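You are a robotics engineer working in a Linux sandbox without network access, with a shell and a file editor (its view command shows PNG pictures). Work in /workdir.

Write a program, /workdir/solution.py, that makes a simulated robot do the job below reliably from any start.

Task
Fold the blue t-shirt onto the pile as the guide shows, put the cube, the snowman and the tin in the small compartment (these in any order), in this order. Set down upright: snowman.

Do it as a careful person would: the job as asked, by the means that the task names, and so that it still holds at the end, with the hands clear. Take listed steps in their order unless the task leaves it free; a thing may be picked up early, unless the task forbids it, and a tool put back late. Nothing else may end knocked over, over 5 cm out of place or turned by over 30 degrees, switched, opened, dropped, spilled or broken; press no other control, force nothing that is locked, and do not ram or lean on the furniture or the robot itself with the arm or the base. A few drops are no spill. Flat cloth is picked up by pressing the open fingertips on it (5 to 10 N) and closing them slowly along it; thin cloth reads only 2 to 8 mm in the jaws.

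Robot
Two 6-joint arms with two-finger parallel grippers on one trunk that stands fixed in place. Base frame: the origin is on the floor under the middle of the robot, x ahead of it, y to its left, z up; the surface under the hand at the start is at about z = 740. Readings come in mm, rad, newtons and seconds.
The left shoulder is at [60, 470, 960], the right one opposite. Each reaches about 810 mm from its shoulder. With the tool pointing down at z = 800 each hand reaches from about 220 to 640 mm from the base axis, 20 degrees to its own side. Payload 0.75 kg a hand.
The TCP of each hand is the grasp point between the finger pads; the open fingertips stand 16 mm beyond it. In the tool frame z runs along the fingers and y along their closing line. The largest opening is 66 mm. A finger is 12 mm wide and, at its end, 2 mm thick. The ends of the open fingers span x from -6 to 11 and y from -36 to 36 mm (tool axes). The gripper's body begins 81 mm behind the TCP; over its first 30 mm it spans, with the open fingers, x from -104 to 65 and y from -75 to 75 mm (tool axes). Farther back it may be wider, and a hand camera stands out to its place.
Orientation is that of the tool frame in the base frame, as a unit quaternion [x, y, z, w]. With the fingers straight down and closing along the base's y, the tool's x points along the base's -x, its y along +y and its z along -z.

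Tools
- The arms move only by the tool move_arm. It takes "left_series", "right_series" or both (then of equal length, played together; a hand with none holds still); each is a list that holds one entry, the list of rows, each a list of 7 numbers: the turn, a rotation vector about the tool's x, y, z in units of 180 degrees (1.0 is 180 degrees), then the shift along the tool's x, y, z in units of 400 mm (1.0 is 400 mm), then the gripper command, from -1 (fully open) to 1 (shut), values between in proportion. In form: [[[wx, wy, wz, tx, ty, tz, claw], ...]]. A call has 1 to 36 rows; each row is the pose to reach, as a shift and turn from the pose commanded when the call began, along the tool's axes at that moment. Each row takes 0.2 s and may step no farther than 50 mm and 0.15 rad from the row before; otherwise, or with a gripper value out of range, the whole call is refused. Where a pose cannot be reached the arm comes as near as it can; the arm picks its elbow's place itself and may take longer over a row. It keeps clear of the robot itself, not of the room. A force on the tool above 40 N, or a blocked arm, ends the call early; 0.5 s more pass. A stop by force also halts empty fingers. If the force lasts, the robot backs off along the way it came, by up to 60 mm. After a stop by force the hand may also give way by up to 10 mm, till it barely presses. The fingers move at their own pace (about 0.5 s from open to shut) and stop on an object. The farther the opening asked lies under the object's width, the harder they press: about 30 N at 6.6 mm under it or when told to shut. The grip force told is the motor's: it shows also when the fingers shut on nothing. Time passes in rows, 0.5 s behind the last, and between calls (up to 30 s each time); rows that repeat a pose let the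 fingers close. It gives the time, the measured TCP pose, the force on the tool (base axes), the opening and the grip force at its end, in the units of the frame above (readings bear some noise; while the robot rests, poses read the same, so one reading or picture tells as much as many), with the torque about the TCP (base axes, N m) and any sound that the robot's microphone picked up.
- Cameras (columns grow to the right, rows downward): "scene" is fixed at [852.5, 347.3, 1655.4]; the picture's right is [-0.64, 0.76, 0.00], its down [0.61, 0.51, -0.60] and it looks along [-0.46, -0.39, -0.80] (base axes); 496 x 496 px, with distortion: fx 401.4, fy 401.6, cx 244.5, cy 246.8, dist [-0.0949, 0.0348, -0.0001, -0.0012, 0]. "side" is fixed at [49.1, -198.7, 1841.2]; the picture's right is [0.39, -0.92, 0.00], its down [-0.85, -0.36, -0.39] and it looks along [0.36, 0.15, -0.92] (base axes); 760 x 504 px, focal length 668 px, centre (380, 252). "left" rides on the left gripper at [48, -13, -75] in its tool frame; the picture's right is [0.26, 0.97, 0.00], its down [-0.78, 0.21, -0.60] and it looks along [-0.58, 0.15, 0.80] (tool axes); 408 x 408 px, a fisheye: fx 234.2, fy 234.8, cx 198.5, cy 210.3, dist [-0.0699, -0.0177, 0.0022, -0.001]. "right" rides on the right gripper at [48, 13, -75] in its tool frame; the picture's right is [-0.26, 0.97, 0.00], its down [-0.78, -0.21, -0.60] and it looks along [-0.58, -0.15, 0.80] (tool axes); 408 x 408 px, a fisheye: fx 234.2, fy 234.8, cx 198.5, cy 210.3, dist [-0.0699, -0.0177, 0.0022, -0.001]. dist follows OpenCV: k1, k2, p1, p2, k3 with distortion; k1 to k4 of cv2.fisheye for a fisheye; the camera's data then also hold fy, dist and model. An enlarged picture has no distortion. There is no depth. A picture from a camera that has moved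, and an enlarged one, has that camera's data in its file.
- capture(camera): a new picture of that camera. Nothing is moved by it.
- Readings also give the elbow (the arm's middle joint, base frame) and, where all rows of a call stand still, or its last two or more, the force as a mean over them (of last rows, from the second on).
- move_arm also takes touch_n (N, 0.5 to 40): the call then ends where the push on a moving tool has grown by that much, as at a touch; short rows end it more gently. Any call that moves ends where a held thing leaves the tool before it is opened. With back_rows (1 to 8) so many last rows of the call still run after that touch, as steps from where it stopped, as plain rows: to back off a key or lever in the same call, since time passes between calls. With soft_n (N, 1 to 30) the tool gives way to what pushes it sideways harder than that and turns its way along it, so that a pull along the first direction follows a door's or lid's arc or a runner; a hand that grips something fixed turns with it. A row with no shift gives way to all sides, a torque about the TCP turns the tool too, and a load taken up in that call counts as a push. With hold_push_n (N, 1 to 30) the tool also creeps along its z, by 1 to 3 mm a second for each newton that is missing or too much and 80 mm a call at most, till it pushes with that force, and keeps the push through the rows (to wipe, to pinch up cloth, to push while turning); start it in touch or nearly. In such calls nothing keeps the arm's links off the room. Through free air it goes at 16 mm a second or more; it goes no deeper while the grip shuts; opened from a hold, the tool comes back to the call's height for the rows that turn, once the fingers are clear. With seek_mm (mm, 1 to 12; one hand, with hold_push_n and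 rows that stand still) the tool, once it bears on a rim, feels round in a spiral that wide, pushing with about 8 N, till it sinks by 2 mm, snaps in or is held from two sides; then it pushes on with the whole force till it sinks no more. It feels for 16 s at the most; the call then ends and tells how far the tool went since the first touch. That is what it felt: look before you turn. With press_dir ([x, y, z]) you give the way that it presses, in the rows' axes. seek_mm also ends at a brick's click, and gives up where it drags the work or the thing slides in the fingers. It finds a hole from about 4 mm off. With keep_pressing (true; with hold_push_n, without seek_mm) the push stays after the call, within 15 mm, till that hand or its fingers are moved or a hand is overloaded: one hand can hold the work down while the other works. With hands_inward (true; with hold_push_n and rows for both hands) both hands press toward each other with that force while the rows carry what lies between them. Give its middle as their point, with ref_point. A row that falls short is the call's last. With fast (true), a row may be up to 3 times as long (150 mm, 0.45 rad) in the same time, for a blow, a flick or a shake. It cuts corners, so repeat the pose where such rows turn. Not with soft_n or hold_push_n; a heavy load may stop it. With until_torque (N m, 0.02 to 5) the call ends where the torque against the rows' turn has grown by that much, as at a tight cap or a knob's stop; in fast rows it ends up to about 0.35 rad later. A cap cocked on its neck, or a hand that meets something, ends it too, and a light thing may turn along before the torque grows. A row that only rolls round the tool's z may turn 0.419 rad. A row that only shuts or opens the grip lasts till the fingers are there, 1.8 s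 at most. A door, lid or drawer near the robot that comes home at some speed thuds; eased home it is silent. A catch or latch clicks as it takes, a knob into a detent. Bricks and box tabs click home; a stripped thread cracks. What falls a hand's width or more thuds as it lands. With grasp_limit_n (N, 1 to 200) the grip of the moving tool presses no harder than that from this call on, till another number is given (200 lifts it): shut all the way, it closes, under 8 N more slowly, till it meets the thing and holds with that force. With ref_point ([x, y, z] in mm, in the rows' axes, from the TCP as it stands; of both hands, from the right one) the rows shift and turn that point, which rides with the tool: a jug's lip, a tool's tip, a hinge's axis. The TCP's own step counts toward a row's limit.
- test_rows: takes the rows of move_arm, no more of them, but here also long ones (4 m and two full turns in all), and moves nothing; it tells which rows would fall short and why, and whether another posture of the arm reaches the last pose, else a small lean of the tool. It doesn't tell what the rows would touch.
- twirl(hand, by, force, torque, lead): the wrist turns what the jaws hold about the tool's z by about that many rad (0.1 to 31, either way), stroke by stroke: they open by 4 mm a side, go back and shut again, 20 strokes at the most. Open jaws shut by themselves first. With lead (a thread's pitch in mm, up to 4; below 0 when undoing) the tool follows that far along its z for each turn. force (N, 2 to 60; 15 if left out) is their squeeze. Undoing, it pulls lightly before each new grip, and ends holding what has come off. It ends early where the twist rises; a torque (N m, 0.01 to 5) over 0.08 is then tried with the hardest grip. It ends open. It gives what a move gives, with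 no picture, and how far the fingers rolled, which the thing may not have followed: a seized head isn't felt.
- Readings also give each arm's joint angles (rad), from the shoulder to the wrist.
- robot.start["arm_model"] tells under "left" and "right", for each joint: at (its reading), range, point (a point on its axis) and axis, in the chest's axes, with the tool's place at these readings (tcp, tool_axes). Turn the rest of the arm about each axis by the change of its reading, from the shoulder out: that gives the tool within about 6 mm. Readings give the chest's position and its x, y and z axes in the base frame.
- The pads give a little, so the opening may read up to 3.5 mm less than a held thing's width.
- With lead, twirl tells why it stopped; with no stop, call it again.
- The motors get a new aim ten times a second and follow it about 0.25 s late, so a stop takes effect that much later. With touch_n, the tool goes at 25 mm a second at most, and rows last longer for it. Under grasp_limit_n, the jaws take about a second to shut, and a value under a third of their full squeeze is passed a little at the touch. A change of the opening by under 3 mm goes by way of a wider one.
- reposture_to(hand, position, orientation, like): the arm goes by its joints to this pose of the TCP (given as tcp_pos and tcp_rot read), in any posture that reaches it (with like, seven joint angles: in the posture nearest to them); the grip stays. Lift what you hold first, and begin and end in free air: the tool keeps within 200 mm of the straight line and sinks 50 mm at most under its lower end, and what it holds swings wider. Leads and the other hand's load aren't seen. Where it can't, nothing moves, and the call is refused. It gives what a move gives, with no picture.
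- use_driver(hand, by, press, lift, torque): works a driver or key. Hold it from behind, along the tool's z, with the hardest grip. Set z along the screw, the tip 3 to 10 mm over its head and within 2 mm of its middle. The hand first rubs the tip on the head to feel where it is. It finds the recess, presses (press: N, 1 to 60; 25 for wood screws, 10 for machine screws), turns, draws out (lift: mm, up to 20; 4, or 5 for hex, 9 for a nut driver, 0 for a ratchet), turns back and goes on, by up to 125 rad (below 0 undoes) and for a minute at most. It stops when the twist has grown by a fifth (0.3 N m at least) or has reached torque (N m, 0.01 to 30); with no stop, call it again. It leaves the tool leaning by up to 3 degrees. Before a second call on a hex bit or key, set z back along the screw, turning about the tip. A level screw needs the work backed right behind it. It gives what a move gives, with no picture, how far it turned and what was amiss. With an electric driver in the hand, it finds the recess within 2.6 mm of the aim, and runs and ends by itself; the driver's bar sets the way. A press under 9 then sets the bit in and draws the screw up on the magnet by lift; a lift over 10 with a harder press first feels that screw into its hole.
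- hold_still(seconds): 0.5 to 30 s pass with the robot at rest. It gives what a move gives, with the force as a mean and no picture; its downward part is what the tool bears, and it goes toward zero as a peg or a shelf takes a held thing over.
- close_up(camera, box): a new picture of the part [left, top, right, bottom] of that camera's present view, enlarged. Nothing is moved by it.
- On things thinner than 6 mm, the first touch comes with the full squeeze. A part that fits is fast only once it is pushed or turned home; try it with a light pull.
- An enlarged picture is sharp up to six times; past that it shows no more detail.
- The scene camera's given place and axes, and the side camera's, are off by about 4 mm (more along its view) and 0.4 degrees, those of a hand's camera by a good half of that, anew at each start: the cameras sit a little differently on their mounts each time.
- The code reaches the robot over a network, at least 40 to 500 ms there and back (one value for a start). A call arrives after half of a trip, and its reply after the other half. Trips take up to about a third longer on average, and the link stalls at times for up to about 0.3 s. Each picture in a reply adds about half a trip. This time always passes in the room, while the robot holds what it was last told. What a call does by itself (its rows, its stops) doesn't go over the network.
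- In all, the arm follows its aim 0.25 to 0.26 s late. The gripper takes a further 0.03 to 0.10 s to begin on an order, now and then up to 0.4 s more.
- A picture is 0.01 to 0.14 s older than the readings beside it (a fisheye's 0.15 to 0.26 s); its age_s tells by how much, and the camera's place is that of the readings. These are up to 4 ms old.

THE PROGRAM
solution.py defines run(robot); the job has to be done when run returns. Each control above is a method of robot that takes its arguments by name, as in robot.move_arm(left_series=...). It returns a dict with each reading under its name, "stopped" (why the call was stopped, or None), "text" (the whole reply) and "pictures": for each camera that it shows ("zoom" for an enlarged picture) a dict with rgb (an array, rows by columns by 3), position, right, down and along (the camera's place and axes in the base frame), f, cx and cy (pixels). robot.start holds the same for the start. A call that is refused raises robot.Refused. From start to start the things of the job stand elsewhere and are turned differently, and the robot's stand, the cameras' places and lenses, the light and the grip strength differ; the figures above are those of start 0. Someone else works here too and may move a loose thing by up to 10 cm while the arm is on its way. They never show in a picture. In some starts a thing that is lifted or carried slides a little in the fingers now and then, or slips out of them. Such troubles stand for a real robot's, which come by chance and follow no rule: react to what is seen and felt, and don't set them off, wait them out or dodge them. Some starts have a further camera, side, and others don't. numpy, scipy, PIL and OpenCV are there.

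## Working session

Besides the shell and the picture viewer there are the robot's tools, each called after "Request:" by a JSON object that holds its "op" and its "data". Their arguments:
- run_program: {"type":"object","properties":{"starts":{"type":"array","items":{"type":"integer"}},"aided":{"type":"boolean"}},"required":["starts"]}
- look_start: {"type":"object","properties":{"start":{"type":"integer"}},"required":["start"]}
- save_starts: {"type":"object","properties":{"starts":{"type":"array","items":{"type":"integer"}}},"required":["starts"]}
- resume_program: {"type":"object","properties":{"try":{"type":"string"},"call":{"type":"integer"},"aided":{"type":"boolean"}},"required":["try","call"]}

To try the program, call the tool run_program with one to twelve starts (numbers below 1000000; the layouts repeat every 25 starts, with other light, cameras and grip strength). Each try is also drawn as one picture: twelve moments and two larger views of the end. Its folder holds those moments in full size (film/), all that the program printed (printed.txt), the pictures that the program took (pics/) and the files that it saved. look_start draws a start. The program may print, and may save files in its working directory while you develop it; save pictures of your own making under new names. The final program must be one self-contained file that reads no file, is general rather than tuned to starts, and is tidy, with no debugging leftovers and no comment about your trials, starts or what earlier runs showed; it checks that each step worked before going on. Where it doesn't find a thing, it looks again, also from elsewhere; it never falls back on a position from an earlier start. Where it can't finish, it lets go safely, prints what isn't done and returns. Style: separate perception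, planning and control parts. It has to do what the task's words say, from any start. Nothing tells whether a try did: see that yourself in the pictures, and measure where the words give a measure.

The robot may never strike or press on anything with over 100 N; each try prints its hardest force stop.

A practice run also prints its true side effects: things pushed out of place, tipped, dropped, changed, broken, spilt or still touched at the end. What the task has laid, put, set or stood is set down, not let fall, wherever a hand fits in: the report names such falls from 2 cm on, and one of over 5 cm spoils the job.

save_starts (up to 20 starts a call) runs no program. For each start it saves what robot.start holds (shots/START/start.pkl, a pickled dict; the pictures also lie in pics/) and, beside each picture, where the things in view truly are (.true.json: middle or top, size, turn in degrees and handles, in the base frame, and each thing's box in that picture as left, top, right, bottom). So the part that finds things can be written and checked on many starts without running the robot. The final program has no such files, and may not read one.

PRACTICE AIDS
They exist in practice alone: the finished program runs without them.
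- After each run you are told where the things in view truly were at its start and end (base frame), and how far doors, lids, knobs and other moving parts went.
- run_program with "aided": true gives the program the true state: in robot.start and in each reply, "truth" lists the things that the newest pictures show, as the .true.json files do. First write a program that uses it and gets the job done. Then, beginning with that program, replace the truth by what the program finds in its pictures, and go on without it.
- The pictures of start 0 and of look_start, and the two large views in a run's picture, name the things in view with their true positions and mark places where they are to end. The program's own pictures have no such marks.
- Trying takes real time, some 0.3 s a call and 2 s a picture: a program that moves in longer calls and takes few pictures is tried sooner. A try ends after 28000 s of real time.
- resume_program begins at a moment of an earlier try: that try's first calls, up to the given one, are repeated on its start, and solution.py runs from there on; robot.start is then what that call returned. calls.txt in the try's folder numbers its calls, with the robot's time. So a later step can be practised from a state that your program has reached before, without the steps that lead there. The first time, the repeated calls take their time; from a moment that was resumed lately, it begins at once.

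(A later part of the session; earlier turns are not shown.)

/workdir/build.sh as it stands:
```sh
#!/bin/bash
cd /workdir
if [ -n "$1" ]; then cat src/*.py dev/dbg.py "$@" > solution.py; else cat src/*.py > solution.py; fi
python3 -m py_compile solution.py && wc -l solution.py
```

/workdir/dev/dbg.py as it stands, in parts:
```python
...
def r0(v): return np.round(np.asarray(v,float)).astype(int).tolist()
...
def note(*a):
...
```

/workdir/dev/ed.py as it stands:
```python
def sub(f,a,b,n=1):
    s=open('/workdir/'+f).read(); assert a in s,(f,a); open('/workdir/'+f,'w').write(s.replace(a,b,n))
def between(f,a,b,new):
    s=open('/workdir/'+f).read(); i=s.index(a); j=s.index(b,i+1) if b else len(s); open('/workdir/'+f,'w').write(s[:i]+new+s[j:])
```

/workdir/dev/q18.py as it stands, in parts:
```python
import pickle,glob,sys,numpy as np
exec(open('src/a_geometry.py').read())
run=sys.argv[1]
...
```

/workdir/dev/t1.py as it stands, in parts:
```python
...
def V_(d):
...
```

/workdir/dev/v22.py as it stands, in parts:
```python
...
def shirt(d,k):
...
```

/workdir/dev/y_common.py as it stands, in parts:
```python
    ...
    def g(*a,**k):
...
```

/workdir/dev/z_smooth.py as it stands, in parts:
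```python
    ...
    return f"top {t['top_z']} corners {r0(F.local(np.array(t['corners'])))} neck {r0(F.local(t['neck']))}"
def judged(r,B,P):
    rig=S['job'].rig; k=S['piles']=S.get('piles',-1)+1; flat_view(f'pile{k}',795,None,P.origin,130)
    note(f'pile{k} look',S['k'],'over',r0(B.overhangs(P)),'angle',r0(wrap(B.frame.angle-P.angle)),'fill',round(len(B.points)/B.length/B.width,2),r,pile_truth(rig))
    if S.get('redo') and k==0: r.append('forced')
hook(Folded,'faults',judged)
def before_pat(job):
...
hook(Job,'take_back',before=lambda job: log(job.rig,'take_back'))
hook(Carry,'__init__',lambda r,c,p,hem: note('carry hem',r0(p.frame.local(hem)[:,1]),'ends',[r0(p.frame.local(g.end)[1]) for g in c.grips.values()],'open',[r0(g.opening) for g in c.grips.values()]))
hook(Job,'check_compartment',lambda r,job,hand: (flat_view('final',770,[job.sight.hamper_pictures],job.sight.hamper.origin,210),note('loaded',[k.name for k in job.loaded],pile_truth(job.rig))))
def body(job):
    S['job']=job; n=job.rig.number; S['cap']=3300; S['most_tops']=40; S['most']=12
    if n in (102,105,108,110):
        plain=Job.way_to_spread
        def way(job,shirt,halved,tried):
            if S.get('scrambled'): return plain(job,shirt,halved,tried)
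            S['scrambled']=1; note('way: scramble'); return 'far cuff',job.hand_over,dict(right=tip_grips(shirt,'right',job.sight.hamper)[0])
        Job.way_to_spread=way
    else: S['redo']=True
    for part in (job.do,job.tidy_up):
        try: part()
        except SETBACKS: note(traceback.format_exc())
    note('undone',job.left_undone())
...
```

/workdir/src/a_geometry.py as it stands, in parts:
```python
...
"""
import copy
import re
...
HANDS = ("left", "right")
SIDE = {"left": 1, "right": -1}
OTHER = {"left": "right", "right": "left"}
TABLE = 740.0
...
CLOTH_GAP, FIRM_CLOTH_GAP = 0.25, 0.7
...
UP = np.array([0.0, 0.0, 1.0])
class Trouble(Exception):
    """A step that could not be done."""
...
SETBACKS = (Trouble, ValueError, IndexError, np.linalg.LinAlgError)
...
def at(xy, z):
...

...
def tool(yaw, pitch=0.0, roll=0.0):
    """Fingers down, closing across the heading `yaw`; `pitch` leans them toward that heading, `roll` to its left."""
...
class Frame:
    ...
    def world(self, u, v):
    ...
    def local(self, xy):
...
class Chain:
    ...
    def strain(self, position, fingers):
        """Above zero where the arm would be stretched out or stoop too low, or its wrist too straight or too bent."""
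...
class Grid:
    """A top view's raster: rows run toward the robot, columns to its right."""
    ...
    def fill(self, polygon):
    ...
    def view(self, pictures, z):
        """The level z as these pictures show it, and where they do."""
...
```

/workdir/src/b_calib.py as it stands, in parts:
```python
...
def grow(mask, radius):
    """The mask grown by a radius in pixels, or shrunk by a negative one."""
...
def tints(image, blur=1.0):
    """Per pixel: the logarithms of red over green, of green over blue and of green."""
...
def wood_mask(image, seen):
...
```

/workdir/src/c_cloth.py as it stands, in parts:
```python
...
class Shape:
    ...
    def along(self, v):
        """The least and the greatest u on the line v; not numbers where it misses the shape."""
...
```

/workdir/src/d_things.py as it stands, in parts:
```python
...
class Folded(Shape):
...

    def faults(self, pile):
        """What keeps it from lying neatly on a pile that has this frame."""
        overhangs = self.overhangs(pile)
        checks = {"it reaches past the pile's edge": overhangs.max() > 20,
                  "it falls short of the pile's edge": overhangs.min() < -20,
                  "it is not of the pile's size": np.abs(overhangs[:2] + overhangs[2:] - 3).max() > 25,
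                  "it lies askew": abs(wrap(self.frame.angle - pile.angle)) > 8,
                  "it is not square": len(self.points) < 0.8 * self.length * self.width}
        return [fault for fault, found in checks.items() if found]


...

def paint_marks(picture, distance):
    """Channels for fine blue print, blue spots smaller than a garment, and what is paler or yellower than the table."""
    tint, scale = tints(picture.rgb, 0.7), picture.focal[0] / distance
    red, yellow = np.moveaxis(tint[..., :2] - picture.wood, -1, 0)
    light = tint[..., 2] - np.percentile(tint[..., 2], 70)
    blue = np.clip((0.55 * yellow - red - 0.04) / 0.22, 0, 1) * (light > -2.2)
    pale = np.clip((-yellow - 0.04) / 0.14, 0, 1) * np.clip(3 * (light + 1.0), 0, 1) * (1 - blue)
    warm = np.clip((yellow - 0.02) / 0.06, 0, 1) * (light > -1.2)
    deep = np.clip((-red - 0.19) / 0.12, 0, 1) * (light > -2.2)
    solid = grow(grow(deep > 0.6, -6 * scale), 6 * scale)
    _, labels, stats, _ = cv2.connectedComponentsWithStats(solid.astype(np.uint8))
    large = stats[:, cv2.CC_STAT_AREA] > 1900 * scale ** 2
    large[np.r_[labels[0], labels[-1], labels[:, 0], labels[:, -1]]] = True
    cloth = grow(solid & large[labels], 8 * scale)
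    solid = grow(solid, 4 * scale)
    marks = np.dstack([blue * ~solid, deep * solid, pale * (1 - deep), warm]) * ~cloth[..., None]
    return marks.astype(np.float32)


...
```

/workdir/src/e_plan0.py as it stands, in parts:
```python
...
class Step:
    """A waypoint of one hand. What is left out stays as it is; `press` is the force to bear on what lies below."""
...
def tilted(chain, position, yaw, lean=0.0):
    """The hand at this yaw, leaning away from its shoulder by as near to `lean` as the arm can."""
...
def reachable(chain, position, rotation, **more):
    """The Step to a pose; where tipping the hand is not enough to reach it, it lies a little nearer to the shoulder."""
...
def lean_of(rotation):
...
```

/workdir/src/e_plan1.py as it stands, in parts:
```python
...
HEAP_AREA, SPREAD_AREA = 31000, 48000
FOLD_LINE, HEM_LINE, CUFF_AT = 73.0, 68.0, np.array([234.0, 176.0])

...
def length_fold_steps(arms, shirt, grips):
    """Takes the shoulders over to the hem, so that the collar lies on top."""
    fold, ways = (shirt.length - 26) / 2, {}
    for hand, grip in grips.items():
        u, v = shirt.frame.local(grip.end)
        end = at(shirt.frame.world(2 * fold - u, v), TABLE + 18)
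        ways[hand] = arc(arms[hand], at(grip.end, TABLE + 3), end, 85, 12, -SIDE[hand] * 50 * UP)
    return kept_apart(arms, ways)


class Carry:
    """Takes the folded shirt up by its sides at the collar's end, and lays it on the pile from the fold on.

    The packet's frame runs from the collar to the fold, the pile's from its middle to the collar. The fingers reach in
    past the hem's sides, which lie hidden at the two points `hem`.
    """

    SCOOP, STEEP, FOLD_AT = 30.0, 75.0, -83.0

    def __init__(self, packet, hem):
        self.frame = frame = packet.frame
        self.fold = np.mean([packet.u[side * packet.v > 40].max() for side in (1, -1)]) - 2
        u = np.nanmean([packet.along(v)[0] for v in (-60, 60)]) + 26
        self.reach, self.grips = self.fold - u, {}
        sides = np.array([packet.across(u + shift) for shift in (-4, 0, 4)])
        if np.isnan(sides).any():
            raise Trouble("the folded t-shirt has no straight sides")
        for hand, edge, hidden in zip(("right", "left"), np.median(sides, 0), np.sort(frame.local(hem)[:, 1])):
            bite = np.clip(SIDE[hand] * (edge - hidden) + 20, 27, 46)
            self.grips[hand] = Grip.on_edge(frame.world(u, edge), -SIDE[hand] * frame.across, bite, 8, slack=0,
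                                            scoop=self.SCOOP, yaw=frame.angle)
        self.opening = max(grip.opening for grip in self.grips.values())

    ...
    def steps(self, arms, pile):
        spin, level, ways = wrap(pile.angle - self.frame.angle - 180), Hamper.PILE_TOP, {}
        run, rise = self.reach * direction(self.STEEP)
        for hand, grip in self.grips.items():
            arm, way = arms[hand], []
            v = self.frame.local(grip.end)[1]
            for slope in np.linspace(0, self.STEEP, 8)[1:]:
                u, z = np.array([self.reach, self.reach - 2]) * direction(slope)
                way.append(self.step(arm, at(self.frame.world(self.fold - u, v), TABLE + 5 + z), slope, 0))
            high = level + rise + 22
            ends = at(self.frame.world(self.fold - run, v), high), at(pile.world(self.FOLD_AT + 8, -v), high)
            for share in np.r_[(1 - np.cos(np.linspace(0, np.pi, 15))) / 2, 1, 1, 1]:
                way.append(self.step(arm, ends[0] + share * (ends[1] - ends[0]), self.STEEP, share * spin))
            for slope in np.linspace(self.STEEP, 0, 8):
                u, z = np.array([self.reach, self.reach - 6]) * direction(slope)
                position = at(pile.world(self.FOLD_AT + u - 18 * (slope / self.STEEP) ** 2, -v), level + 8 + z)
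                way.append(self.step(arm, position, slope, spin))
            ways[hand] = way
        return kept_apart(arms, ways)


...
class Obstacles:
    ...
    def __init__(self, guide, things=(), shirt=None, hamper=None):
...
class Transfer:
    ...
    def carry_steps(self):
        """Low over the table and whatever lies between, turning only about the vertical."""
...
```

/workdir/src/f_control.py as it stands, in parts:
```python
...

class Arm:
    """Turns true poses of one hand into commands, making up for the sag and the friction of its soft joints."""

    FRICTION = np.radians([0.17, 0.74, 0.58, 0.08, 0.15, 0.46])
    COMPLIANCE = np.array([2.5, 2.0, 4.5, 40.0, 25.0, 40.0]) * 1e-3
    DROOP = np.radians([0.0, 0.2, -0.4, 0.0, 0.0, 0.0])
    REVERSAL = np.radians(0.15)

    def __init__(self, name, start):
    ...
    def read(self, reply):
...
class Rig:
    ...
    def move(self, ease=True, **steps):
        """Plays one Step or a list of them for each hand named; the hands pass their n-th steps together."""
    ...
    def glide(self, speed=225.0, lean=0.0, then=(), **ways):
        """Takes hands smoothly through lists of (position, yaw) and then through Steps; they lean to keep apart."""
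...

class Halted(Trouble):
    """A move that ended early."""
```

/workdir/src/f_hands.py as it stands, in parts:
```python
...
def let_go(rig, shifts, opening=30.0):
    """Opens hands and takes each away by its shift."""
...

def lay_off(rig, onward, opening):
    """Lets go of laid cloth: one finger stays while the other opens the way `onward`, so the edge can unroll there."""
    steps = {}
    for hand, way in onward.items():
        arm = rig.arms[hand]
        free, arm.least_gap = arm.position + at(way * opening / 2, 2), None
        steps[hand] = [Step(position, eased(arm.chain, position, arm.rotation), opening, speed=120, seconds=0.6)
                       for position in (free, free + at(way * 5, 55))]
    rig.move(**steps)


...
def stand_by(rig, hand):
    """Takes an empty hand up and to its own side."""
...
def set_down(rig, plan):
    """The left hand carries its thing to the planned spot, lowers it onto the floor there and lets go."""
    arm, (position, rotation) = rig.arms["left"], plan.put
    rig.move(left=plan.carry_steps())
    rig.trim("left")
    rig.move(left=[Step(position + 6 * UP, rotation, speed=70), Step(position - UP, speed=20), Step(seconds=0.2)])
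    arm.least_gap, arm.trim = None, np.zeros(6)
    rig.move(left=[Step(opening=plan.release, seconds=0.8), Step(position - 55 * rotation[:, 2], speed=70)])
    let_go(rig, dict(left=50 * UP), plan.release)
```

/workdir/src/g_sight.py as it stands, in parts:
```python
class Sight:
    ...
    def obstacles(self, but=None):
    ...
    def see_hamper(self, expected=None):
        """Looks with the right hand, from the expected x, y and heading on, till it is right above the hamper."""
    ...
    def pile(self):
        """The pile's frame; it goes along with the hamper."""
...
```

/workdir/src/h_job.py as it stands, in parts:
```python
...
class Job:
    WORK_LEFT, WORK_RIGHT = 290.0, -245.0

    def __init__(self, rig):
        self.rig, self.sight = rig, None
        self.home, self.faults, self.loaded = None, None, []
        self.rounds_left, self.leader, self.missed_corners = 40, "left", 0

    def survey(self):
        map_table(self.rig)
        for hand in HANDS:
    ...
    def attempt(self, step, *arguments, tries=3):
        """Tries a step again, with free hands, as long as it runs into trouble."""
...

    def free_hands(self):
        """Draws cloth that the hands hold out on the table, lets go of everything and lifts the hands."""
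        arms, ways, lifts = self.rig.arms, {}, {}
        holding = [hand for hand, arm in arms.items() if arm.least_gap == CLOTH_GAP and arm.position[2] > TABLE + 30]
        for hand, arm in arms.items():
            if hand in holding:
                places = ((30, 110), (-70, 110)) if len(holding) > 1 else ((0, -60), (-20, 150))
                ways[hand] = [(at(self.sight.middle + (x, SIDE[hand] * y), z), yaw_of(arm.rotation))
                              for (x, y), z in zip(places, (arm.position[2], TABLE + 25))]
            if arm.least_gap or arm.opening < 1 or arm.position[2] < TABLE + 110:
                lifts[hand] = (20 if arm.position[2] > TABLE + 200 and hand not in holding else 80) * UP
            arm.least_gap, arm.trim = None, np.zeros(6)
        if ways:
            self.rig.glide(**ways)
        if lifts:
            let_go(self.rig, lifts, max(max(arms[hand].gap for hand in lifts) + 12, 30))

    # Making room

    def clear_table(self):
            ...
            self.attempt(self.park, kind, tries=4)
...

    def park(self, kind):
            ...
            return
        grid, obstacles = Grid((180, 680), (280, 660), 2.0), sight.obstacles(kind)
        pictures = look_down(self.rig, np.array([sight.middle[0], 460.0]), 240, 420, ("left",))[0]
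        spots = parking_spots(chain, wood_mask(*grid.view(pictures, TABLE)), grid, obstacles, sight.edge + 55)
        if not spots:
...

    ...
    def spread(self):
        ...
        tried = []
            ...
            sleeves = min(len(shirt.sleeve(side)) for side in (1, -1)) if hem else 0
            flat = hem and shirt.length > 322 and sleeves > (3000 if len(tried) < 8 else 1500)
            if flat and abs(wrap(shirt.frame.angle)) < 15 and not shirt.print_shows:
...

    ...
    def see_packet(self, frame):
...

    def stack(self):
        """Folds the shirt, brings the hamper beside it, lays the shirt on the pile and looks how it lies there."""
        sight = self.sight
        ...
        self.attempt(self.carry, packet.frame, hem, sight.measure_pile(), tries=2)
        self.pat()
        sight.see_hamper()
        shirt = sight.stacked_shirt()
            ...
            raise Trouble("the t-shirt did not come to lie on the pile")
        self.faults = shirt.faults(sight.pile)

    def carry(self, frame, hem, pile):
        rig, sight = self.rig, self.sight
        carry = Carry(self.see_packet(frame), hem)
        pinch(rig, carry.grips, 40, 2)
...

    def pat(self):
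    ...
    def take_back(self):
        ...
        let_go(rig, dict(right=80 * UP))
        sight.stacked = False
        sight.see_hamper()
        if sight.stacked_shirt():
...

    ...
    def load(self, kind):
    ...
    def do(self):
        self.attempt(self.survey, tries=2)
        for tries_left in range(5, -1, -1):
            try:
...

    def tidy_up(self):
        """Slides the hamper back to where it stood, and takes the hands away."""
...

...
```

```bash
cd /workdir && cat > dev/e22.py <<'E'
exec(open('dev/ed.py').read())
J='src/h_job.py'
between(J,'    def free_hands(self):','    # Making room','''    def free_hands(self):
        """Lets go of everything and lifts the hands. Cloth that hangs from them is first drawn out on the table."""
        arms = self.rig.arms
        holding = [hand for hand, arm in arms.items() if arm.least_gap == CLOTH_GAP and arm.position[2] > TABLE + 30]
        with contextlib.suppress(*SETBACKS):
            release(self.rig, [hand for hand in HANDS if hand not in holding])
            if holding:
                self.lay_down(holding)
        with contextlib.suppress(*SETBACKS):
            release(self.rig, holding)

    def lay_down(self, hands):
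        if len(hands) == 1:
            stand_by(self.rig, OTHER[hands[0]])
        places = [(30, 110, 900), (-70, 110, 765)] if len(hands) > 1 else [(0, -70, 980), (-10, 20, 830), (-20, 130, 760)]
        self.rig.glide(**{hand: [(at(self.sight.middle + (x, SIDE[hand] * y), z), -SIDE[hand] * 55) for x, y, z in places]
                          for hand in hands})

''')
sub(J,'''        grid, obstacles = Grid((180, 680), (280, 660), 2.0), sight.obstacles(kind)
''','''        grid, obstacles = Grid((sight.edge + 6, 680), (280, 660), 2.0), sight.obstacles(kind)
''')
sub(J,"wood_mask(*grid.view(pictures, TABLE))","table_top(*grid.view(pictures, TABLE))")
sub('src/d_things.py','def paint_marks(','''def table_top(image, seen):
    """Where a top view is as light as the bare table."""
    light = tints(image, 1.5)[..., 2]
    return seen & (light > np.median(light[seen]) - 0.45)


def paint_marks(''')
sub(J,"flat = hem and shirt.length > 322 and sleeves > (3000 if len(tried) < 8 else 1500)",
      "least_length, least_sleeve = self.FLAT[min(len(tried) // 5, 2)]\n            flat = hem and shirt.length > least_length and sleeves > least_sleeve")
sub(J,'''    WORK_LEFT, WORK_RIGHT = 290.0, -245.0
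''','''    """The steps of the job, each followed by a look at what it has done."""

    WORK_LEFT, WORK_RIGHT = 290.0, -245.0
    FLAT = ((326, 3800), (324, 3000), (322, 1500))  # least length and sleeve area; less is asked as the rounds go on
    TOLERANCES = (16, 19, 22, 22, 22)  # for the shirt on the pile, at each try
''')
sub(J,"        sight.stacked = False\n        sight.see_hamper()","        sight.stacked, self.leader = False, \"left\"\n        sight.see_hamper()")
sub(J,"carry = Carry(self.see_packet(frame), hem)","carry = Carry(self.see_packet(frame), hem, sight.edge)")
sub(J,"self.home, self.faults, self.loaded = None, None, []","self.home, self.faults, self.loaded = None, None, []")
sub(J,'''    def stack(self):
        """Folds the shirt, brings the hamper beside it, lays the shirt on the pile and looks how it lies there."""''','''    def stack(self, tolerance):
        """Folds the shirt, brings the hamper beside it, lays the shirt on the pile and tells if it lies well there."""''')
sub(J,"        self.faults = shirt.faults(sight.pile)\n","        self.faults = shirt.faults(sight.pile, self.TOLERANCES[-1])\n        return not shirt.faults(sight.pile, tolerance)\n")
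between(J,"        for tries_left in range(5, -1, -1):","    def tidy_up",'''        for tolerance in self.TOLERANCES:
            try:
                if self.stack(tolerance) or self.rounds_left < 10:
                    break
            except SETBACKS:
                self.free_hands()
        if self.faults is None:
            raise Trouble("the t-shirt could not be folded onto the pile")
        self.fill()

''')
between('src/d_things.py','    def faults(self, pile):','                  "it lies askew"','''    def faults(self, pile, tolerance):
        """What keeps it from lying neatly on a pile that has this frame. Its outline shows a little wider than it is."""
        overhangs = self.overhangs(pile)
        checks = {"it reaches past the pile's edge": overhangs.max() > tolerance,
                  "it falls short of the pile's edge": overhangs.min() < -tolerance,
                  "it is not of the pile's size": np.abs(overhangs[:2] + overhangs[2:] - (0, 5)).max() > tolerance,
''')
P='src/e_plan1.py'
sub(P,"FOLD_LINE, HEM_LINE, CUFF_AT = 73.0","FOLD_LINE, HEM_LINE, CUFF_AT = 72.0")
sub(P,"(shirt.length - 26) / 2","(shirt.length - 42) / 2")
sub(P,"SCOOP, STEEP, FOLD_AT = 30.0, 75.0, -83.0","SCOOP, STEEP, FOLD_AT, DRIFT = 30.0, 75.0, -86.0, 4.0")
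sub(P,"def __init__(self, packet, hem):","def __init__(self, packet, hem, table_edge):")
sub(P,"        u = np.nanmean([packet.along(v)[0] for v in (-60, 60)]) + 26\n",
"""        u = max(np.nanmean([packet.along(v)[0] for v in (-60, 60)]) + 24, frame.local(hem)[:, 0].mean() - 8,
                frame.local((table_edge + 18, frame.origin[1]))[0])
""")
sub(P,"at(pile.world(self.FOLD_AT + 8, -v), high)","at(pile.world(self.FOLD_AT + 8, aim), high)")
sub(P,"** 2, -v), level + 8 + z)","** 2, aim), level + 8 + z)")
sub(P,"            v = self.frame.local(grip.end)[1]\n","            v = self.frame.local(grip.end)[1]\n            aim = -v - self.DRIFT\n")
H='src/f_hands.py'
sub(H,"def lay_off(",'''def release(rig, hands):
    """Opens those of these hands that are shut or low, and lifts them."""
    lifts = {}
    for hand in hands:
        arm = rig.arms[hand]
        if arm.least_gap or arm.opening < 1 or arm.position[2] < TABLE + 110:
            lifts[hand] = (20 if arm.position[2] > TABLE + 200 else 80) * UP
        arm.trim = np.zeros(6)
    if lifts:
        let_go(rig, lifts, max(max(rig.arms[hand].gap for hand in lifts) + 12, 30))


def lay_off(''')
sub(H,'''lowers it onto the floor there and lets go."""
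    arm, (position, rotation) = rig.arms["left"], plan.put
    rig.move(left=plan.carry_steps())
''','''lowers it onto the floor there and lets go.

    If it is stopped on the way, it takes the thing back to where it stood.
    """
    arm, (position, rotation) = rig.arms["left"], plan.put
    try:
        rig.move(left=plan.carry_steps())
    except Halted:
        if arm.least_gap:
            rig.move(left=[Step(at(plan.take[0], arm.position[2]), plan.take[1], speed=140), Step(plan.take[0], speed=40)])
        raise
''')
sub('src/f_control.py','''

class Halted(Trouble):
    """A move that ended early."""
''','')
sub('src/f_control.py','class Arm:','''class Halted(Trouble):
    """A move that ended early."""


class Arm:''')
sub('src/a_geometry.py','import copy','import contextlib\nimport copy')
Z='dev/z_smooth.py'
sub(Z,"def judged(r,B,P):\n","def judged(r,B,P,tol):\n    if S.get('jk')==S['k']: return note('pile strict',tol,r)\n    S['jk']=S['k']\n")
sub(Z,"    if S.get('redo') and k==0: r.append('forced')\n","")
sub(Z,"lambda r,c,p,hem:","lambda r,c,p,hem,e:")
sub(Z,"'open',[","'reach',r0([c.reach,c.fold-p.u.min()]),'open',[")
between(Z,"S['cap']=3300","    for part in","S['cap']=5000; S['most_tops']=60; S['most']=20\n")
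E
python3 dev/e22.py && sed -n 1,40p src/a_geometry.py && ./build.sh dev/y_common.py dev/z_smooth.py && python3 -c "import solution" && cat > dev/dry22.py <<'E'
exec(open('dev/t1.py').read()); import pickle
st=pickle.load(open('cache/start101.pkl','rb')); arms={h:Arm(h,st) for h in HANDS}
for hand in HANDS:
    a=arms[hand]
    for x in (225,235,245,255,270):
        p=np.array([x,SIDE[hand]*50,758.]); s=reachable(a.chain,p,tool(0)); print(hand,x,r0(lean_of(s.rotation)),r0(a.chain.strain(p,s.rotation[:,2])),end='; ')
    for near in (265,325):
        for x,y,z in [(30,110,900),(-70,110,765),(0,-70,980),(-10,20,830),(-20,130,760)]:
            p=np.array([near+170+x,SIDE[hand]*y,z]); R=tilted(a.chain,p,-SIDE[hand]*55); print(r0(lean_of(R)),r0(a.chain.strain(p,R[:,2])),end='; ')
    print()
for f in ('021_start102/look015','021_start102/look017','020_start115/look014'):
    d=pickle.load(open(f'runs/{f}.pkl','rb')); V=V_(d); g=Grid((290,680),(280,660),2.0); print(grow(table_top(*g.view(V[0],TABLE)),-20).mean())
E
python3 dev/dry22.py; grep -n "def strain" -A22 src/a_geometry.py; grep -h -A3 "^strip" runs/021_start10[039]/log.txt | cut -c1-100; grep -h "short by" runs/0{18,19,20,21}*/log.txt | cut -c1-200 | sort | uniq -c | sort -rn | head
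```

```text
"""Folds the blue t-shirt onto the pile, then puts the cube, the snowman and the tin in the small compartment.

Lengths are in mm and positions in the base frame. A hand's pose is that of the point between its fingertips.
"""
import contextlib
import copy
import re

import cv2
import numpy as np
from scipy.optimize import least_squares
from scipy.spatial.transform import Rotation

HANDS = ("left", "right")
SIDE = {"left": 1, "right": -1}
OTHER = {"left": "right", "right": "left"}
TABLE = 740.0
TIP = 16.0
OPEN = 66.0
CLOTH_GAP, FIRM_CLOTH_GAP = 0.25, 0.7
PINCH_PRESS = 7.0
UP = np.array([0.0, 0.0, 1.0])


class Trouble(Exception):
    """A step that could not be done."""


# An outline too odd to be measured shows as an empty or undefined array.
SETBACKS = (Trouble, ValueError, IndexError, np.linalg.LinAlgError)


# ======================================================================================================================
# Geometry
# ======================================================================================================================

def unit(v):
    v = np.asarray(v, float)
    return v / (np.linalg.norm(v, axis=-1, keepdims=True) + 1e-12)

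2583 solution.py
left 225 0 -34; left 235 0 -34; left 245 0 -34; left 255 0 -35; left 270 0 -35; 0 -19; 0 -36; 32 -1; 1 -1; 0 -38; 7 0; 0 -40; 41 -1; 12 -1; 0 -31; 
right 225 0 -34; right 235 0 -34; right 245 0 -34; right 255 0 -35; right 270 0 -35; 0 -19; 0 -36; 32 -1; 1 -1; 0 -38; 7 0; 0 -40; 41 -2; 12 -1; 0 -31; 
0.8346288798920378
0.8368960863697705
0.8730904183535763
165:    def strain(self, position, fingers):
166-        """Above zero where the arm would be stretched out or stoop too low, or its wrist too straight or too bent."""
167-        wrist, elbow = self.wrist_and_elbow(position, fingers)
168-        forearm = unit(wrist - elbow)
169-        aside = unit(np.cross(UP, wrist - self.shoulder))
170-        down, sideways = (fingers * np.cross(aside, forearm)).sum(-1), np.abs((fingers * aside).sum(-1))
171-        stretch = np.linalg.norm(wrist - self.shoulder, axis=-1) - self.MAX_STRETCH
172-        stoop = (self.shoulder[2] + self.MIN_ELBOW_RISE - elbow[..., 2]) / 2
173-        straight, bent = 0.2 - down - 0.7 * np.maximum(sideways - 0.15, 0), -0.4 - (fingers * forearm).sum(-1)
174-        return np.max([stretch, stoop, 60 * straight, 60 * bent], 0)
175-
176-    def balls(self, position, rotation):
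177-        """Centres and radii of balls that fill the hand and the forearm."""
178-        wrist, elbow = self.wrist_and_elbow(position, rotation[:, 2])
179-        centres = np.r_[position + self.HAND[:, :3] @ rotation.T, np.linspace(wrist, elbow, 6)]
180-        return centres, np.r_[self.HAND[:, 3], np.full(6, 42.0)]
181-
182-
183-class Picture:
184-    """A camera's picture with the means to go between pixels and space."""
185-
186-    def __init__(self, data, wood=None):
187-        self.rgb, self.wood = np.ascontiguousarray(data["rgb"]), wood
strip [146, 146, 145, 145, 145, 144, 147, 152] 341
[210 t=306.9 real=1039] pinch yaw53/lean40 yaw-52/lean30 | r aim=[592, -42, 747] d=[-0.4, -4.8, 0.5]
[212 t=313.3 real=1109] see_packet
[218 t=316.9 real=1119] top6 look23 area=24681 hem=[[272, -50, 747], [270, 65, 747]] sl=[[315, -40, 
--
strip [150, 148, 147, 146, 145, 146, 148, 152] 342
[411 t=682.0 real=3308] pinch yaw52/lean35 yaw-58/lean35 | r aim=[593, -53, 747] d=[-1.1, -4.0, -0.0
[413 t=688.4 real=3365] see_packet
!! see_shirt: RuntimeError('too many rounds')
--
strip [152, 151, 148, 146, 146, 146, 147, 151] 338
[230 t=375.6 real=1177] pinch yaw58/lean35 yaw-57/lean25 | r aim=[575, -42, 747] d=[2.9, -5.7, 3.7] 
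[232 t=382.3 real=1264] see_packet
[239 t=388.6 real=1275] top6 look26 area=22815 hem=[[277, -59, 745], [273, 51, 747]] sl=[[324, -29, 
--
strip [173, 169, 163, 158, 156, 154, 149, 152] 346
[228 t=350.6 real=1040] pinch yaw53/lean25 yaw-62/lean35 | r aim=[570, -63, 745] d=[3.7, -6.8, 1.8] 
[230 t=357.2 real=1114] see_packet
[237 t=363.3 real=1123] top6 look26 area=25835 hem=[[276, -84, 753], [279, 62, 752]] sl=[[336, -40, 
      2 <run_path>.Halted: left hand out of reach, approached as far as the arm can: row 3 (row 3: the arm would meet the other arm; short by 25.0 mm and 0.017 rad)
      2 !! play: Halted('left hand out of reach, approached as far as the arm can: row 3 (row 3: the arm would meet the other arm; short by 25.0 mm and 0.017 rad)')
      1 <run_path>.Halted: right hand out of reach, approached as far as the arm can: row 6 (row 6: the arm would meet the other arm; short by 25.0 mm and 0.0 rad)
      1 <run_path>.Halted: right hand out of reach, approached as far as the arm can: row 3 (row 3: the arm would meet the other arm; short by 24.0 mm and 0.017 rad)
      1 <run_path>.Halted: right hand out of reach, approached as far as the arm can: row 3 (row 3: joint 2 at its end (1 is at the shoulder); short by 10.0 mm and 0.0 rad)
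      1 <run_path>.Halted: left hand out of reach, approached as far as the arm can: row 6 (row 6: the arm would meet the other arm; short by 33.0 mm and 0.017 rad)
      1 <run_path>.Halted: left hand out of reach, approached as far as the arm can: row 6 (row 6: the arm would meet the other arm; short by 17.0 mm and 0.0 rad)
      1 <run_path>.Halted: left hand out of reach, approached as far as the arm can: row 29 (row 29: joint 2 at its end (1 is at the shoulder); short by 6.0 mm and 0.035 rad)
      1 <run_path>.Halted: left hand out of reach, approached as far as the arm can: row 29 (row 29: joint 2 at its end (1 is at the shoulder); short by 3.0 mm and 0.017 rad)
      1 <run_path>.Halted: left hand out of reach, approached as far as the arm can: row 1 (row 1: the arm can't take that pose from this posture; short by 0.0 mm and 0.087 rad)
```

```bash
cd /workdir && python3 - <<'E'
exec(open('dev/ed.py').read())
sub('src/h_job.py',"        self.pat()\n","        self.attempt(self.pat, tries=2)\n")
E
./build.sh dev/y_common.py dev/z_smooth.py && python3 -c "import solution"
```

```text
2583 solution.py
```

Request:
{"op": "run_program", "data": {"starts": [125,126,129,131,132,133,134,137,138,139,145,148], "aided": true}}

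```text
start 125: the program ran to its end; ended at 620 s after 358 calls; force stops 1, the hardest at 42 N; side effects: none; picture: runs/022_start125/film.png
truly, at the start (base frame, mm): blue baby t-shirt middle [438.0, 39.0, 760.0], its own corners (two of the hem, then the upper outer ends) [[389.0, 40.0, 741.0], [419.0, 50.0, 742.0], [369.0, 41.0, 743.0], [488.0, 2.0, 741.0]], the middle of its top edge [416.0, 105.0, 742.0], 28% lying open; cube middle [342.0, 300.0, 758.0], turned 49.0 degrees; small compartment top [565.0, -412.0, 744.0], turned -108.0 degrees; snowman middle [516.0, 292.0, 771.0], turned -76.0 degrees; tin middle [523.0, 126.0, 752.0], turned 71.0 degrees; folded teal baby t-shirt middle [409.0, -367.0, 774.0], turned -106.0 degrees; folded red baby t-shirt middle [417.0, -374.0, 754.0], turned -109.0 degrees; brown gift hamper middle [456.0, -377.0, 752.0], turned -108.0 degrees
truly, at the end (base frame, mm): blue baby t-shirt middle [396.0, -383.0, 795.0], its own corners (two of the hem, then the upper outer ends) [[471.0, -354.0, 793.0], [439.0, -468.0, 792.0], [407.0, -364.0, 793.0], [410.0, -398.0, 789.0]], the middle of its top edge [483.0, -409.0, 786.0], 31% lying open; cube middle [563.0, -425.0, 762.0], turned -106.0 degrees; small compartment top [560.0, -421.0, 744.0], turned -107.0 degrees; snowman middle [544.0, -486.0, 775.0], turned 100.0 degrees; tin middle [576.0, -358.0, 756.0], turned -60.0 degrees; folded teal baby t-shirt middle [404.0, -378.0, 774.0], turned -106.0 degrees; folded red baby t-shirt middle [412.0, -384.0, 754.0], turned -109.0 degrees; brown gift hamper middle [451.0, -387.0, 752.0], turned -107.0 degrees

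start 126: the program ran to its end; ended at 1361 s after 651 calls; force stops 2, the hardest at 42 N; side effects: gt box was pushed out of place; gt tee is still touched; picture: runs/022_start126/film.png
truly, at the start (base frame, mm): blue baby t-shirt middle [435.0, -105.0, 760.0], its own corners (two of the hem, then the upper outer ends) [[400.0, -70.0, 741.0], [429.0, -84.0, 742.0], [386.0, -56.0, 743.0], [447.0, -166.0, 741.0]], the middle of its top edge [464.0, -41.0, 742.0], 29% lying open; cube middle [404.0, 295.0, 758.0], turned 91.0 degrees; small compartment top [601.0, -447.0, 744.0], turned -116.0 degrees; snowman middle [294.0, 238.0, 771.0], turned -119.0 degrees; tin middle [444.0, 97.0, 752.0], turned 144.0 degrees; folded teal baby t-shirt middle [453.0, -381.0, 774.0], turned -114.0 degrees; folded red baby t-shirt middle [461.0, -384.0, 754.0], turned -117.0 degrees; brown gift hamper middle [499.0, -397.0, 752.0], turned -116.0 degrees
truly, at the end (base frame, mm): blue baby t-shirt middle [465.0, -18.0, 751.0], its own corners (two of the hem, then the upper outer ends) [[310.0, -142.0, 742.0], [312.0, 110.0, 751.0], [537.0, 131.0, 741.0], [530.0, -193.0, 741.0]], the middle of its top edge [535.0, -17.0, 742.0], 69% lying open; cube middle [404.0, 295.0, 758.0], turned 91.0 degrees; small compartment top [313.0, -410.0, 744.0], turned 91.0 degrees; snowman middle [349.0, 398.0, 771.0], turned -4.0 degrees; tin middle [517.0, 370.0, 752.0], turned 179.0 degrees; folded teal baby t-shirt middle [469.0, -405.0, 774.0], turned 93.0 degrees; folded red baby t-shirt middle [456.0, -410.0, 754.0], turned 90.0 degrees; brown gift hamper middle [427.0, -409.0, 752.0], turned 91.0 degrees; folding guide middle [841.0, -260.0, 873.0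], turned -100.0 degrees

start 129: the program ran to its end; ended at 633 s after 380 calls; force stops 0; side effects: none; picture: runs/022_start129/film.png
truly, at the start (base frame, mm): blue baby t-shirt middle [531.0, -68.0, 760.0], its own corners (two of the hem, then the upper outer ends) [[494.0, -35.0, 741.0], [524.0, -48.0, 742.0], [480.0, -22.0, 743.0], [545.0, -129.0, 741.0]], the middle of its top edge [557.0, -4.0, 742.0], 28% lying open; cube middle [463.0, 177.0, 758.0], turned -109.0 degrees; small compartment top [596.0, -361.0, 744.0], turned -82.0 degrees; snowman middle [352.0, 106.0, 771.0], turned -91.0 degrees; tin middle [580.0, 320.0, 752.0], turned -5.0 degrees; folded teal baby t-shirt middle [436.0, -388.0, 774.0], turned -81.0 degrees; folded red baby t-shirt middle [445.0, -378.0, 754.0], turned -83.0 degrees; brown gift hamper middle [483.0, -377.0, 752.0], turned -82.0 degrees
truly, at the end (base frame, mm): blue baby t-shirt middle [429.0, -389.0, 795.0], its own corners (two of the hem, then the upper outer ends) [[490.0, -289.0, 788.0], [482.0, -453.0, 790.0], [438.0, -366.0, 794.0], [434.0, -397.0, 789.0]], the middle of its top edge [515.0, -381.0, 786.0], 32% lying open; cube middle [598.0, -363.0, 762.0], turned 99.0 degrees; small compartment top [594.0, -358.0, 744.0], turned -82.0 degrees; snowman middle [602.0, -425.0, 775.0], turned 143.0 degrees; tin middle [585.0, -297.0, 756.0], turned -161.0 degrees; folded teal baby t-shirt middle [433.0, -386.0, 774.0], turned -81.0 degrees; folded red baby t-shirt middle [442.0, -376.0, 754.0], turned -83.0 degrees; brown gift hamper middle [481.0, -374.0, 752.0], turned -82.0 degrees

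start 131: the program ran to its end; ended at 989 s after 540 calls; force stops 1, the hardest at 40 N; side effects: none; picture: runs/022_start131/film.png
truly, at the start (base frame, mm): blue baby t-shirt middle [514.0, -40.0, 760.0], its own corners (two of the hem, then the upper outer ends) [[465.0, -35.0, 741.0], [496.0, -28.0, 742.0], [445.0, -32.0, 743.0], [560.0, -81.0, 741.0]], the middle of its top edge [498.0, 28.0, 742.0], 28% lying open; cube middle [564.0, 110.0, 758.0], turned 4.0 degrees; small compartment top [580.0, -464.0, 744.0], turned -86.0 degrees; snowman middle [416.0, 139.0, 771.0], turned -87.0 degrees; tin middle [500.0, 186.0, 752.0], turned -116.0 degrees; folded teal baby t-shirt middle [418.0, -481.0, 774.0], turned -85.0 degrees; folded red baby t-shirt middle [428.0, -474.0, 754.0], turned -87.0 degrees; brown gift hamper middle [466.0, -473.0, 752.0], turned -86.0 degrees
truly, at the end (base frame, mm): blue baby t-shirt middle [347.0, 29.0, 751.0], its own corners (two of the hem, then the upper outer ends) [[404.0, 40.0, 761.0], [388.0, 178.0, 742.0], [340.0, 214.0, 745.0], [297.0, -94.0, 766.0]], the middle of its top edge [388.0, 43.0, 752.0], 37% lying open; cube middle [600.0, 460.0, 758.0], turned -2.0 degrees; small compartment top [580.0, -464.0, 744.0], turned -86.0 degrees; snowman middle [392.0, 398.0, 771.0], turned -57.0 degrees; tin middle [512.0, 400.0, 752.0], turned -96.0 degrees

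start 132: the program ran to its end; ended at 1102 s after 617 calls; force stops 0; side effects: none; picture: runs/022_start132/film.png
truly, at the start (base frame, mm): blue baby t-shirt middle [577.0, -95.0, 760.0], its own corners (two of the hem, then the upper outer ends) [[539.0, -64.0, 741.0], [569.0, -75.0, 742.0], [524.0, -50.0, 743.0], [594.0, -155.0, 741.0]], the middle of its top edge [601.0, -30.0, 742.0], 28% lying open; cube middle [657.0, 213.0, 758.0], turned 25.0 degrees; small compartment top [617.0, -369.0, 744.0], turned -70.0 degrees; snowman middle [512.0, 175.0, 771.0], turned -138.0 degrees; tin middle [431.0, 134.0, 752.0], turned 32.0 degrees; folded teal baby t-shirt middle [467.0, -430.0, 774.0], turned -68.0 degrees; folded red baby t-shirt middle [473.0, -418.0, 754.0], turned -71.0 degrees; brown gift hamper middle [510.0, -408.0, 752.0], turned -70.0 degrees
truly, at the end (base frame, mm): blue baby t-shirt middle [453.0, -431.0, 800.0], its own corners (two of the hem, then the upper outer ends) [[504.0, -391.0, 786.0], [508.0, -403.0, 786.0], [465.0, -398.0, 811.0], [441.0, -429.0, 802.0]], the middle of its top edge [545.0, -421.0, 786.0], 26% lying open; cube middle [620.0, -368.0, 762.0], turned -70.0 degrees; small compartment top [618.0, -360.0, 744.0], turned -70.0 degrees; snowman middle [644.0, -428.0, 775.0], turned 99.0 degrees; tin middle [594.0, -298.0, 756.0], turned -125.0 degrees; folded teal baby t-shirt middle [470.0, -425.0, 774.0], turned -69.0 degrees; folded red baby t-shirt middle [475.0, -411.0, 754.0], turned -71.0 degrees; brown gift hamper middle [511.0, -400.0, 752.0], turned -70.0 degrees

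start 133: the program ran to its end; ended at 1012 s after 584 calls; force stops 0; side effects: none; picture: runs/022_start133/film.png
truly, at the start (base frame, mm): blue baby t-shirt middle [637.0, -142.0, 760.0], its own corners (two of the hem, then the upper outer ends) [[592.0, -122.0, 741.0], [623.0, -125.0, 742.0], [573.0, -114.0, 743.0], [669.0, -195.0, 741.0]], the middle of its top edge [641.0, -72.0, 742.0], 28% lying open; cube middle [547.0, 265.0, 758.0], turned 72.0 degrees; small compartment top [657.0, -464.0, 744.0], turned -86.0 degrees; snowman middle [501.0, 137.0, 771.0], turned -139.0 degrees; tin middle [619.0, 44.0, 752.0], turned 60.0 degrees; folded teal baby t-shirt middle [496.0, -480.0, 774.0], turned -85.0 degrees; folded red baby t-shirt middle [505.0, -474.0, 754.0], turned -87.0 degrees
truly, at the end (base frame, mm): blue baby t-shirt middle [481.0, -490.0, 797.0], its own corners (two of the hem, then the upper outer ends) [[542.0, -495.0, 798.0], [559.0, -501.0, 796.0], [485.0, -457.0, 799.0], [482.0, -501.0, 789.0]], the middle of its top edge [564.0, -491.0, 806.0], 26% lying open; cube middle [659.0, -468.0, 762.0], turned -87.0 degrees; small compartment top [655.0, -463.0, 744.0], turned -87.0 degrees; snowman middle [657.0, -528.0, 775.0], turned 77.0 degrees; tin middle [648.0, -399.0, 756.0], turned -87.0 degrees; folded teal baby t-shirt middle [495.0, -484.0, 774.0], turned -86.0 degrees; folded red baby t-shirt middle [504.0, -477.0, 754.0], turned -88.0 degrees; brown gift hamper middle [541.0, -470.0, 752.0], turned -87.0 degrees

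start 134: the program ran to its end; ended at 1111 s after 622 calls; force stops 0; side effects: gt box was pushed out of place; picture: runs/022_start134/film.png
truly, at the start (base frame, mm): blue baby t-shirt middle [491.0, -120.0, 760.0], its own corners (two of the hem, then the upper outer ends) [[442.0, -114.0, 741.0], [473.0, -108.0, 742.0], [422.0, -110.0, 743.0], [536.0, -163.0, 741.0]], the middle of its top edge [476.0, -52.0, 742.0], 28% lying open; cube middle [445.0, 156.0, 758.0], turned -149.0 degrees; small compartment top [546.0, -454.0, 744.0], turned -88.0 degrees; snowman middle [395.0, 307.0, 771.0], turned 127.0 degrees; tin middle [602.0, 177.0, 752.0], turned -142.0 degrees; folded teal baby t-shirt middle [384.0, -465.0, 774.0], turned -87.0 degrees; folded red baby t-shirt middle [393.0, -460.0, 754.0], turned -89.0 degrees; brown gift hamper middle [432.0, -458.0, 752.0], turned -88.0 degrees
truly, at the end (base frame, mm): blue baby t-shirt middle [437.0, -240.0, 796.0], its own corners (two of the hem, then the upper outer ends) [[365.0, -269.0, 794.0], [380.0, -133.0, 781.0], [393.0, -261.0, 804.0], [429.0, -236.0, 789.0]], the middle of its top edge [356.0, -231.0, 789.0], 31% lying open; cube middle [522.0, 390.0, 758.0], turned -99.0 degrees; small compartment top [264.0, -235.0, 744.0], turned 89.0 degrees; snowman middle [395.0, 307.0, 771.0], turned 127.0 degrees; tin middle [609.0, 451.0, 752.0], turned -114.0 degrees; folded teal baby t-shirt middle [427.0, -233.0, 774.0], turned 90.0 degrees; folded red baby t-shirt middle [419.0, -236.0, 754.0], turned 87.0 degrees; brown gift hamper middle [378.0, -237.0, 752.0], turned 89.0 degrees; folding guide middle [786.0, -207.0, 873.0], turned -99.0 degrees

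start 137: the program ran to its end; ended at 631 s after 357 calls; force stops 0; side effects: none; picture: runs/022_start137/film.png
truly, at the start (base frame, mm): blue baby t-shirt middle [576.0, -44.0, 760.0], its own corners (two of the hem, then the upper outer ends) [[536.0, -14.0, 741.0], [567.0, -24.0, 742.0], [520.0, -2.0, 743.0], [595.0, -103.0, 741.0]], the middle of its top edge [596.0, 23.0, 742.0], 28% lying open; cube middle [621.0, 335.0, 758.0], turned -12.0 degrees; small compartment top [659.0, -415.0, 744.0], turned -102.0 degrees; snowman middle [479.0, 160.0, 771.0], turned -13.0 degrees; tin middle [457.0, 302.0, 752.0], turned -6.0 degrees
truly, at the end (base frame, mm): blue baby t-shirt middle [484.0, -393.0, 796.0], its own corners (two of the hem, then the upper outer ends) [[558.0, -367.0, 787.0], [501.0, -475.0, 787.0], [484.0, -413.0, 795.0], [475.0, -367.0, 789.0]], the middle of its top edge [576.0, -422.0, 786.0], 30% lying open; cube middle [665.0, -425.0, 762.0], turned 170.0 degrees; small compartment top [654.0, -425.0, 744.0], turned -102.0 degrees; snowman middle [640.0, -488.0, 775.0], turned -172.0 degrees; tin middle [667.0, -362.0, 756.0], turned -136.0 degrees; folded teal baby t-shirt middle [495.0, -391.0, 774.0], turned -103.0 degrees; folded red baby t-shirt middle [503.0, -400.0, 754.0], turned -105.0 degrees; brown gift hamper middle [543.0, -401.0, 752.0], turned -102.0 degrees

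start 138: the program ran to its end; ended at 851 s after 436 calls; force stops 0; side effects: none; picture: runs/022_start138/film.png
truly, at the start (base frame, mm): blue baby t-shirt middle [391.0, -77.0, 760.0], its own corners (two of the hem, then the upper outer ends) [[345.0, -58.0, 741.0], [377.0, -60.0, 742.0], [327.0, -50.0, 743.0], [425.0, -129.0, 741.0]], the middle of its top edge [394.0, -7.0, 742.0], 28% lying open; cube middle [518.0, 152.0, 758.0], turned 46.0 degrees; small compartment top [570.0, -380.0, 744.0], turned -77.0 degrees; snowman middle [620.0, 350.0, 771.0], turned -109.0 degrees; tin middle [419.0, 248.0, 752.0], turned 137.0 degrees; folded teal baby t-shirt middle [413.0, -421.0, 774.0], turned -76.0 degrees; folded red baby t-shirt middle [421.0, -409.0, 754.0], turned -79.0 degrees; brown gift hamper middle [459.0, -405.0, 752.0], turned -77.0 degrees
truly, at the end (base frame, mm): blue baby t-shirt middle [397.0, -426.0, 798.0], its own corners (two of the hem, then the upper outer ends) [[447.0, -482.0, 787.0], [461.0, -459.0, 789.0], [381.0, -390.0, 794.0], [409.0, -398.0, 786.0]], the middle of its top edge [477.0, -408.0, 786.0], 29% lying open; cube middle [572.0, -375.0, 762.0], turned -75.0 degrees; small compartment top [569.0, -373.0, 744.0], turned -77.0 degrees; snowman middle [590.0, -432.0, 775.0], turned 79.0 degrees; tin middle [558.0, -313.0, 756.0], turned 4.0 degrees; folded teal baby t-shirt middle [410.0, -416.0, 774.0], turned -75.0 degrees; folded red baby t-shirt middle [418.0, -404.0, 754.0], turned -78.0 degrees; brown gift hamper middle [458.0, -399.0, 752.0], turned -77.0 degrees

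start 139: the program ran to its end; ended at 727 s after 434 calls; force stops 0; side effects: none; picture: runs/022_start139/film.png
truly, at the start (base frame, mm): blue baby t-shirt middle [437.0, -101.0, 760.0], its own corners (two of the hem, then the upper outer ends) [[394.0, -77.0, 741.0], [425.0, -82.0, 742.0], [377.0, -66.0, 743.0], [464.0, -156.0, 741.0]], the middle of its top edge [448.0, -32.0, 742.0], 28% lying open; cube middle [354.0, 255.0, 758.0], turned -95.0 degrees; small compartment top [664.0, -466.0, 744.0], turned -80.0 degrees; snowman middle [292.0, 80.0, 771.0], turned -59.0 degrees; tin middle [566.0, 189.0, 752.0], turned -115.0 degrees; folded teal baby t-shirt middle [505.0, -500.0, 774.0], turned -78.0 degrees; folded red baby t-shirt middle [513.0, -489.0, 754.0], turned -81.0 degrees; brown gift hamper middle [552.0, -487.0, 752.0], turned -80.0 degrees
truly, at the end (base frame, mm): blue baby t-shirt middle [493.0, -501.0, 796.0], its own corners (two of the hem, then the upper outer ends) [[553.0, -451.0, 791.0], [566.0, -538.0, 793.0], [511.0, -466.0, 798.0], [490.0, -507.0, 789.0]], the middle of its top edge [574.0, -483.0, 792.0], 29% lying open; cube middle [666.0, -471.0, 762.0], turned 100.0 degrees; small compartment top [662.0, -468.0, 744.0], turned -80.0 degrees; snowman middle [676.0, -535.0, 775.0], turned -164.0 degrees; tin middle [653.0, -407.0, 756.0], turned 112.0 degrees; folded teal baby t-shirt middle [503.0, -502.0, 774.0], turned -80.0 degrees; folded red baby t-shirt middle [512.0, -491.0, 754.0], turned -82.0 degrees; brown gift hamper middle [550.0, -486.0, 752.0], turned -80.0 degrees

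start 145: the program ran to its end; ended at 921 s after 543 calls; force stops 0; side effects: gt box was pushed out of place; picture: runs/022_start145/film.png
truly, at the start (base frame, mm): blue baby t-shirt middle [393.0, -76.0, 760.0], its own corners (two of the hem, then the upper outer ends) [[347.0, -58.0, 741.0], [379.0, -59.0, 742.0], [329.0, -50.0, 743.0], [428.0, -127.0, 741.0]], the middle of its top edge [395.0, -6.0, 742.0], 28% lying open; cube middle [380.0, 339.0, 758.0], turned -122.0 degrees; small compartment top [647.0, -418.0, 744.0], turned -94.0 degrees; snowman middle [547.0, 331.0, 771.0], turned 51.0 degrees; tin middle [518.0, 245.0, 752.0], turned -132.0 degrees; folded teal baby t-shirt middle [484.0, -412.0, 774.0], turned -93.0 degrees; folded red baby t-shirt middle [493.0, -412.0, 754.0], turned -96.0 degrees; brown gift hamper middle [533.0, -410.0, 752.0], turned -94.0 degrees
truly, at the end (base frame, mm): blue baby t-shirt middle [339.0, -11.0, 753.0], its own corners (two of the hem, then the upper outer ends) [[270.0, -81.0, 747.0], [281.0, 38.0, 748.0], [312.0, -53.0, 752.0], [344.0, -10.0, 753.0]], the middle of its top edge [247.0, -8.0, 742.0], 29% lying open; cube middle [380.0, 339.0, 758.0], turned -122.0 degrees; small compartment top [305.0, -378.0, 744.0], turned 91.0 degrees; snowman middle [547.0, 331.0, 771.0], turned 51.0 degrees; tin middle [334.0, 450.0, 752.0], turned -106.0 degrees

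start 148: the program ran to its end; ended at 914 s after 418 calls; force stops 0; side effects: none; picture: runs/022_start148/film.png
truly, at the start (base frame, mm): blue baby t-shirt middle [462.0, -92.0, 760.0], its own corners (two of the hem, then the upper outer ends) [[414.0, -82.0, 741.0], [446.0, -78.0, 742.0], [394.0, -78.0, 743.0], [505.0, -137.0, 741.0]], the middle of its top edge [452.0, -23.0, 742.0], 28% lying open; cube middle [621.0, 65.0, 758.0], turned 58.0 degrees; small compartment top [619.0, -377.0, 744.0], turned -87.0 degrees; snowman middle [470.0, 228.0, 771.0], turned -61.0 degrees; tin middle [542.0, 105.0, 752.0], turned 13.0 degrees; folded teal baby t-shirt middle [458.0, -391.0, 774.0], turned -85.0 degrees; folded red baby t-shirt middle [467.0, -385.0, 754.0], turned -88.0 degrees; brown gift hamper middle [505.0, -383.0, 752.0], turned -87.0 degrees
truly, at the end (base frame, mm): blue baby t-shirt middle [454.0, -385.0, 795.0], its own corners (two of the hem, then the upper outer ends) [[509.0, -348.0, 792.0], [519.0, -475.0, 789.0], [481.0, -350.0, 799.0], [463.0, -395.0, 789.0]], the middle of its top edge [545.0, -384.0, 783.0], 32% lying open; cube middle [618.0, -376.0, 762.0], turned -177.0 degrees; small compartment top [617.0, -372.0, 744.0], turned -87.0 degrees; snowman middle [621.0, -439.0, 775.0], turned 157.0 degrees; tin middle [617.0, -312.0, 756.0], turned -125.0 degrees; folded teal baby t-shirt middle [455.0, -389.0, 774.0], turned -87.0 degrees; folded red baby t-shirt middle [465.0, -382.0, 754.0], turned -89.0 degrees; brown gift hamper middle [503.0, -378.0, 752.0], turned -87.0 degrees
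```

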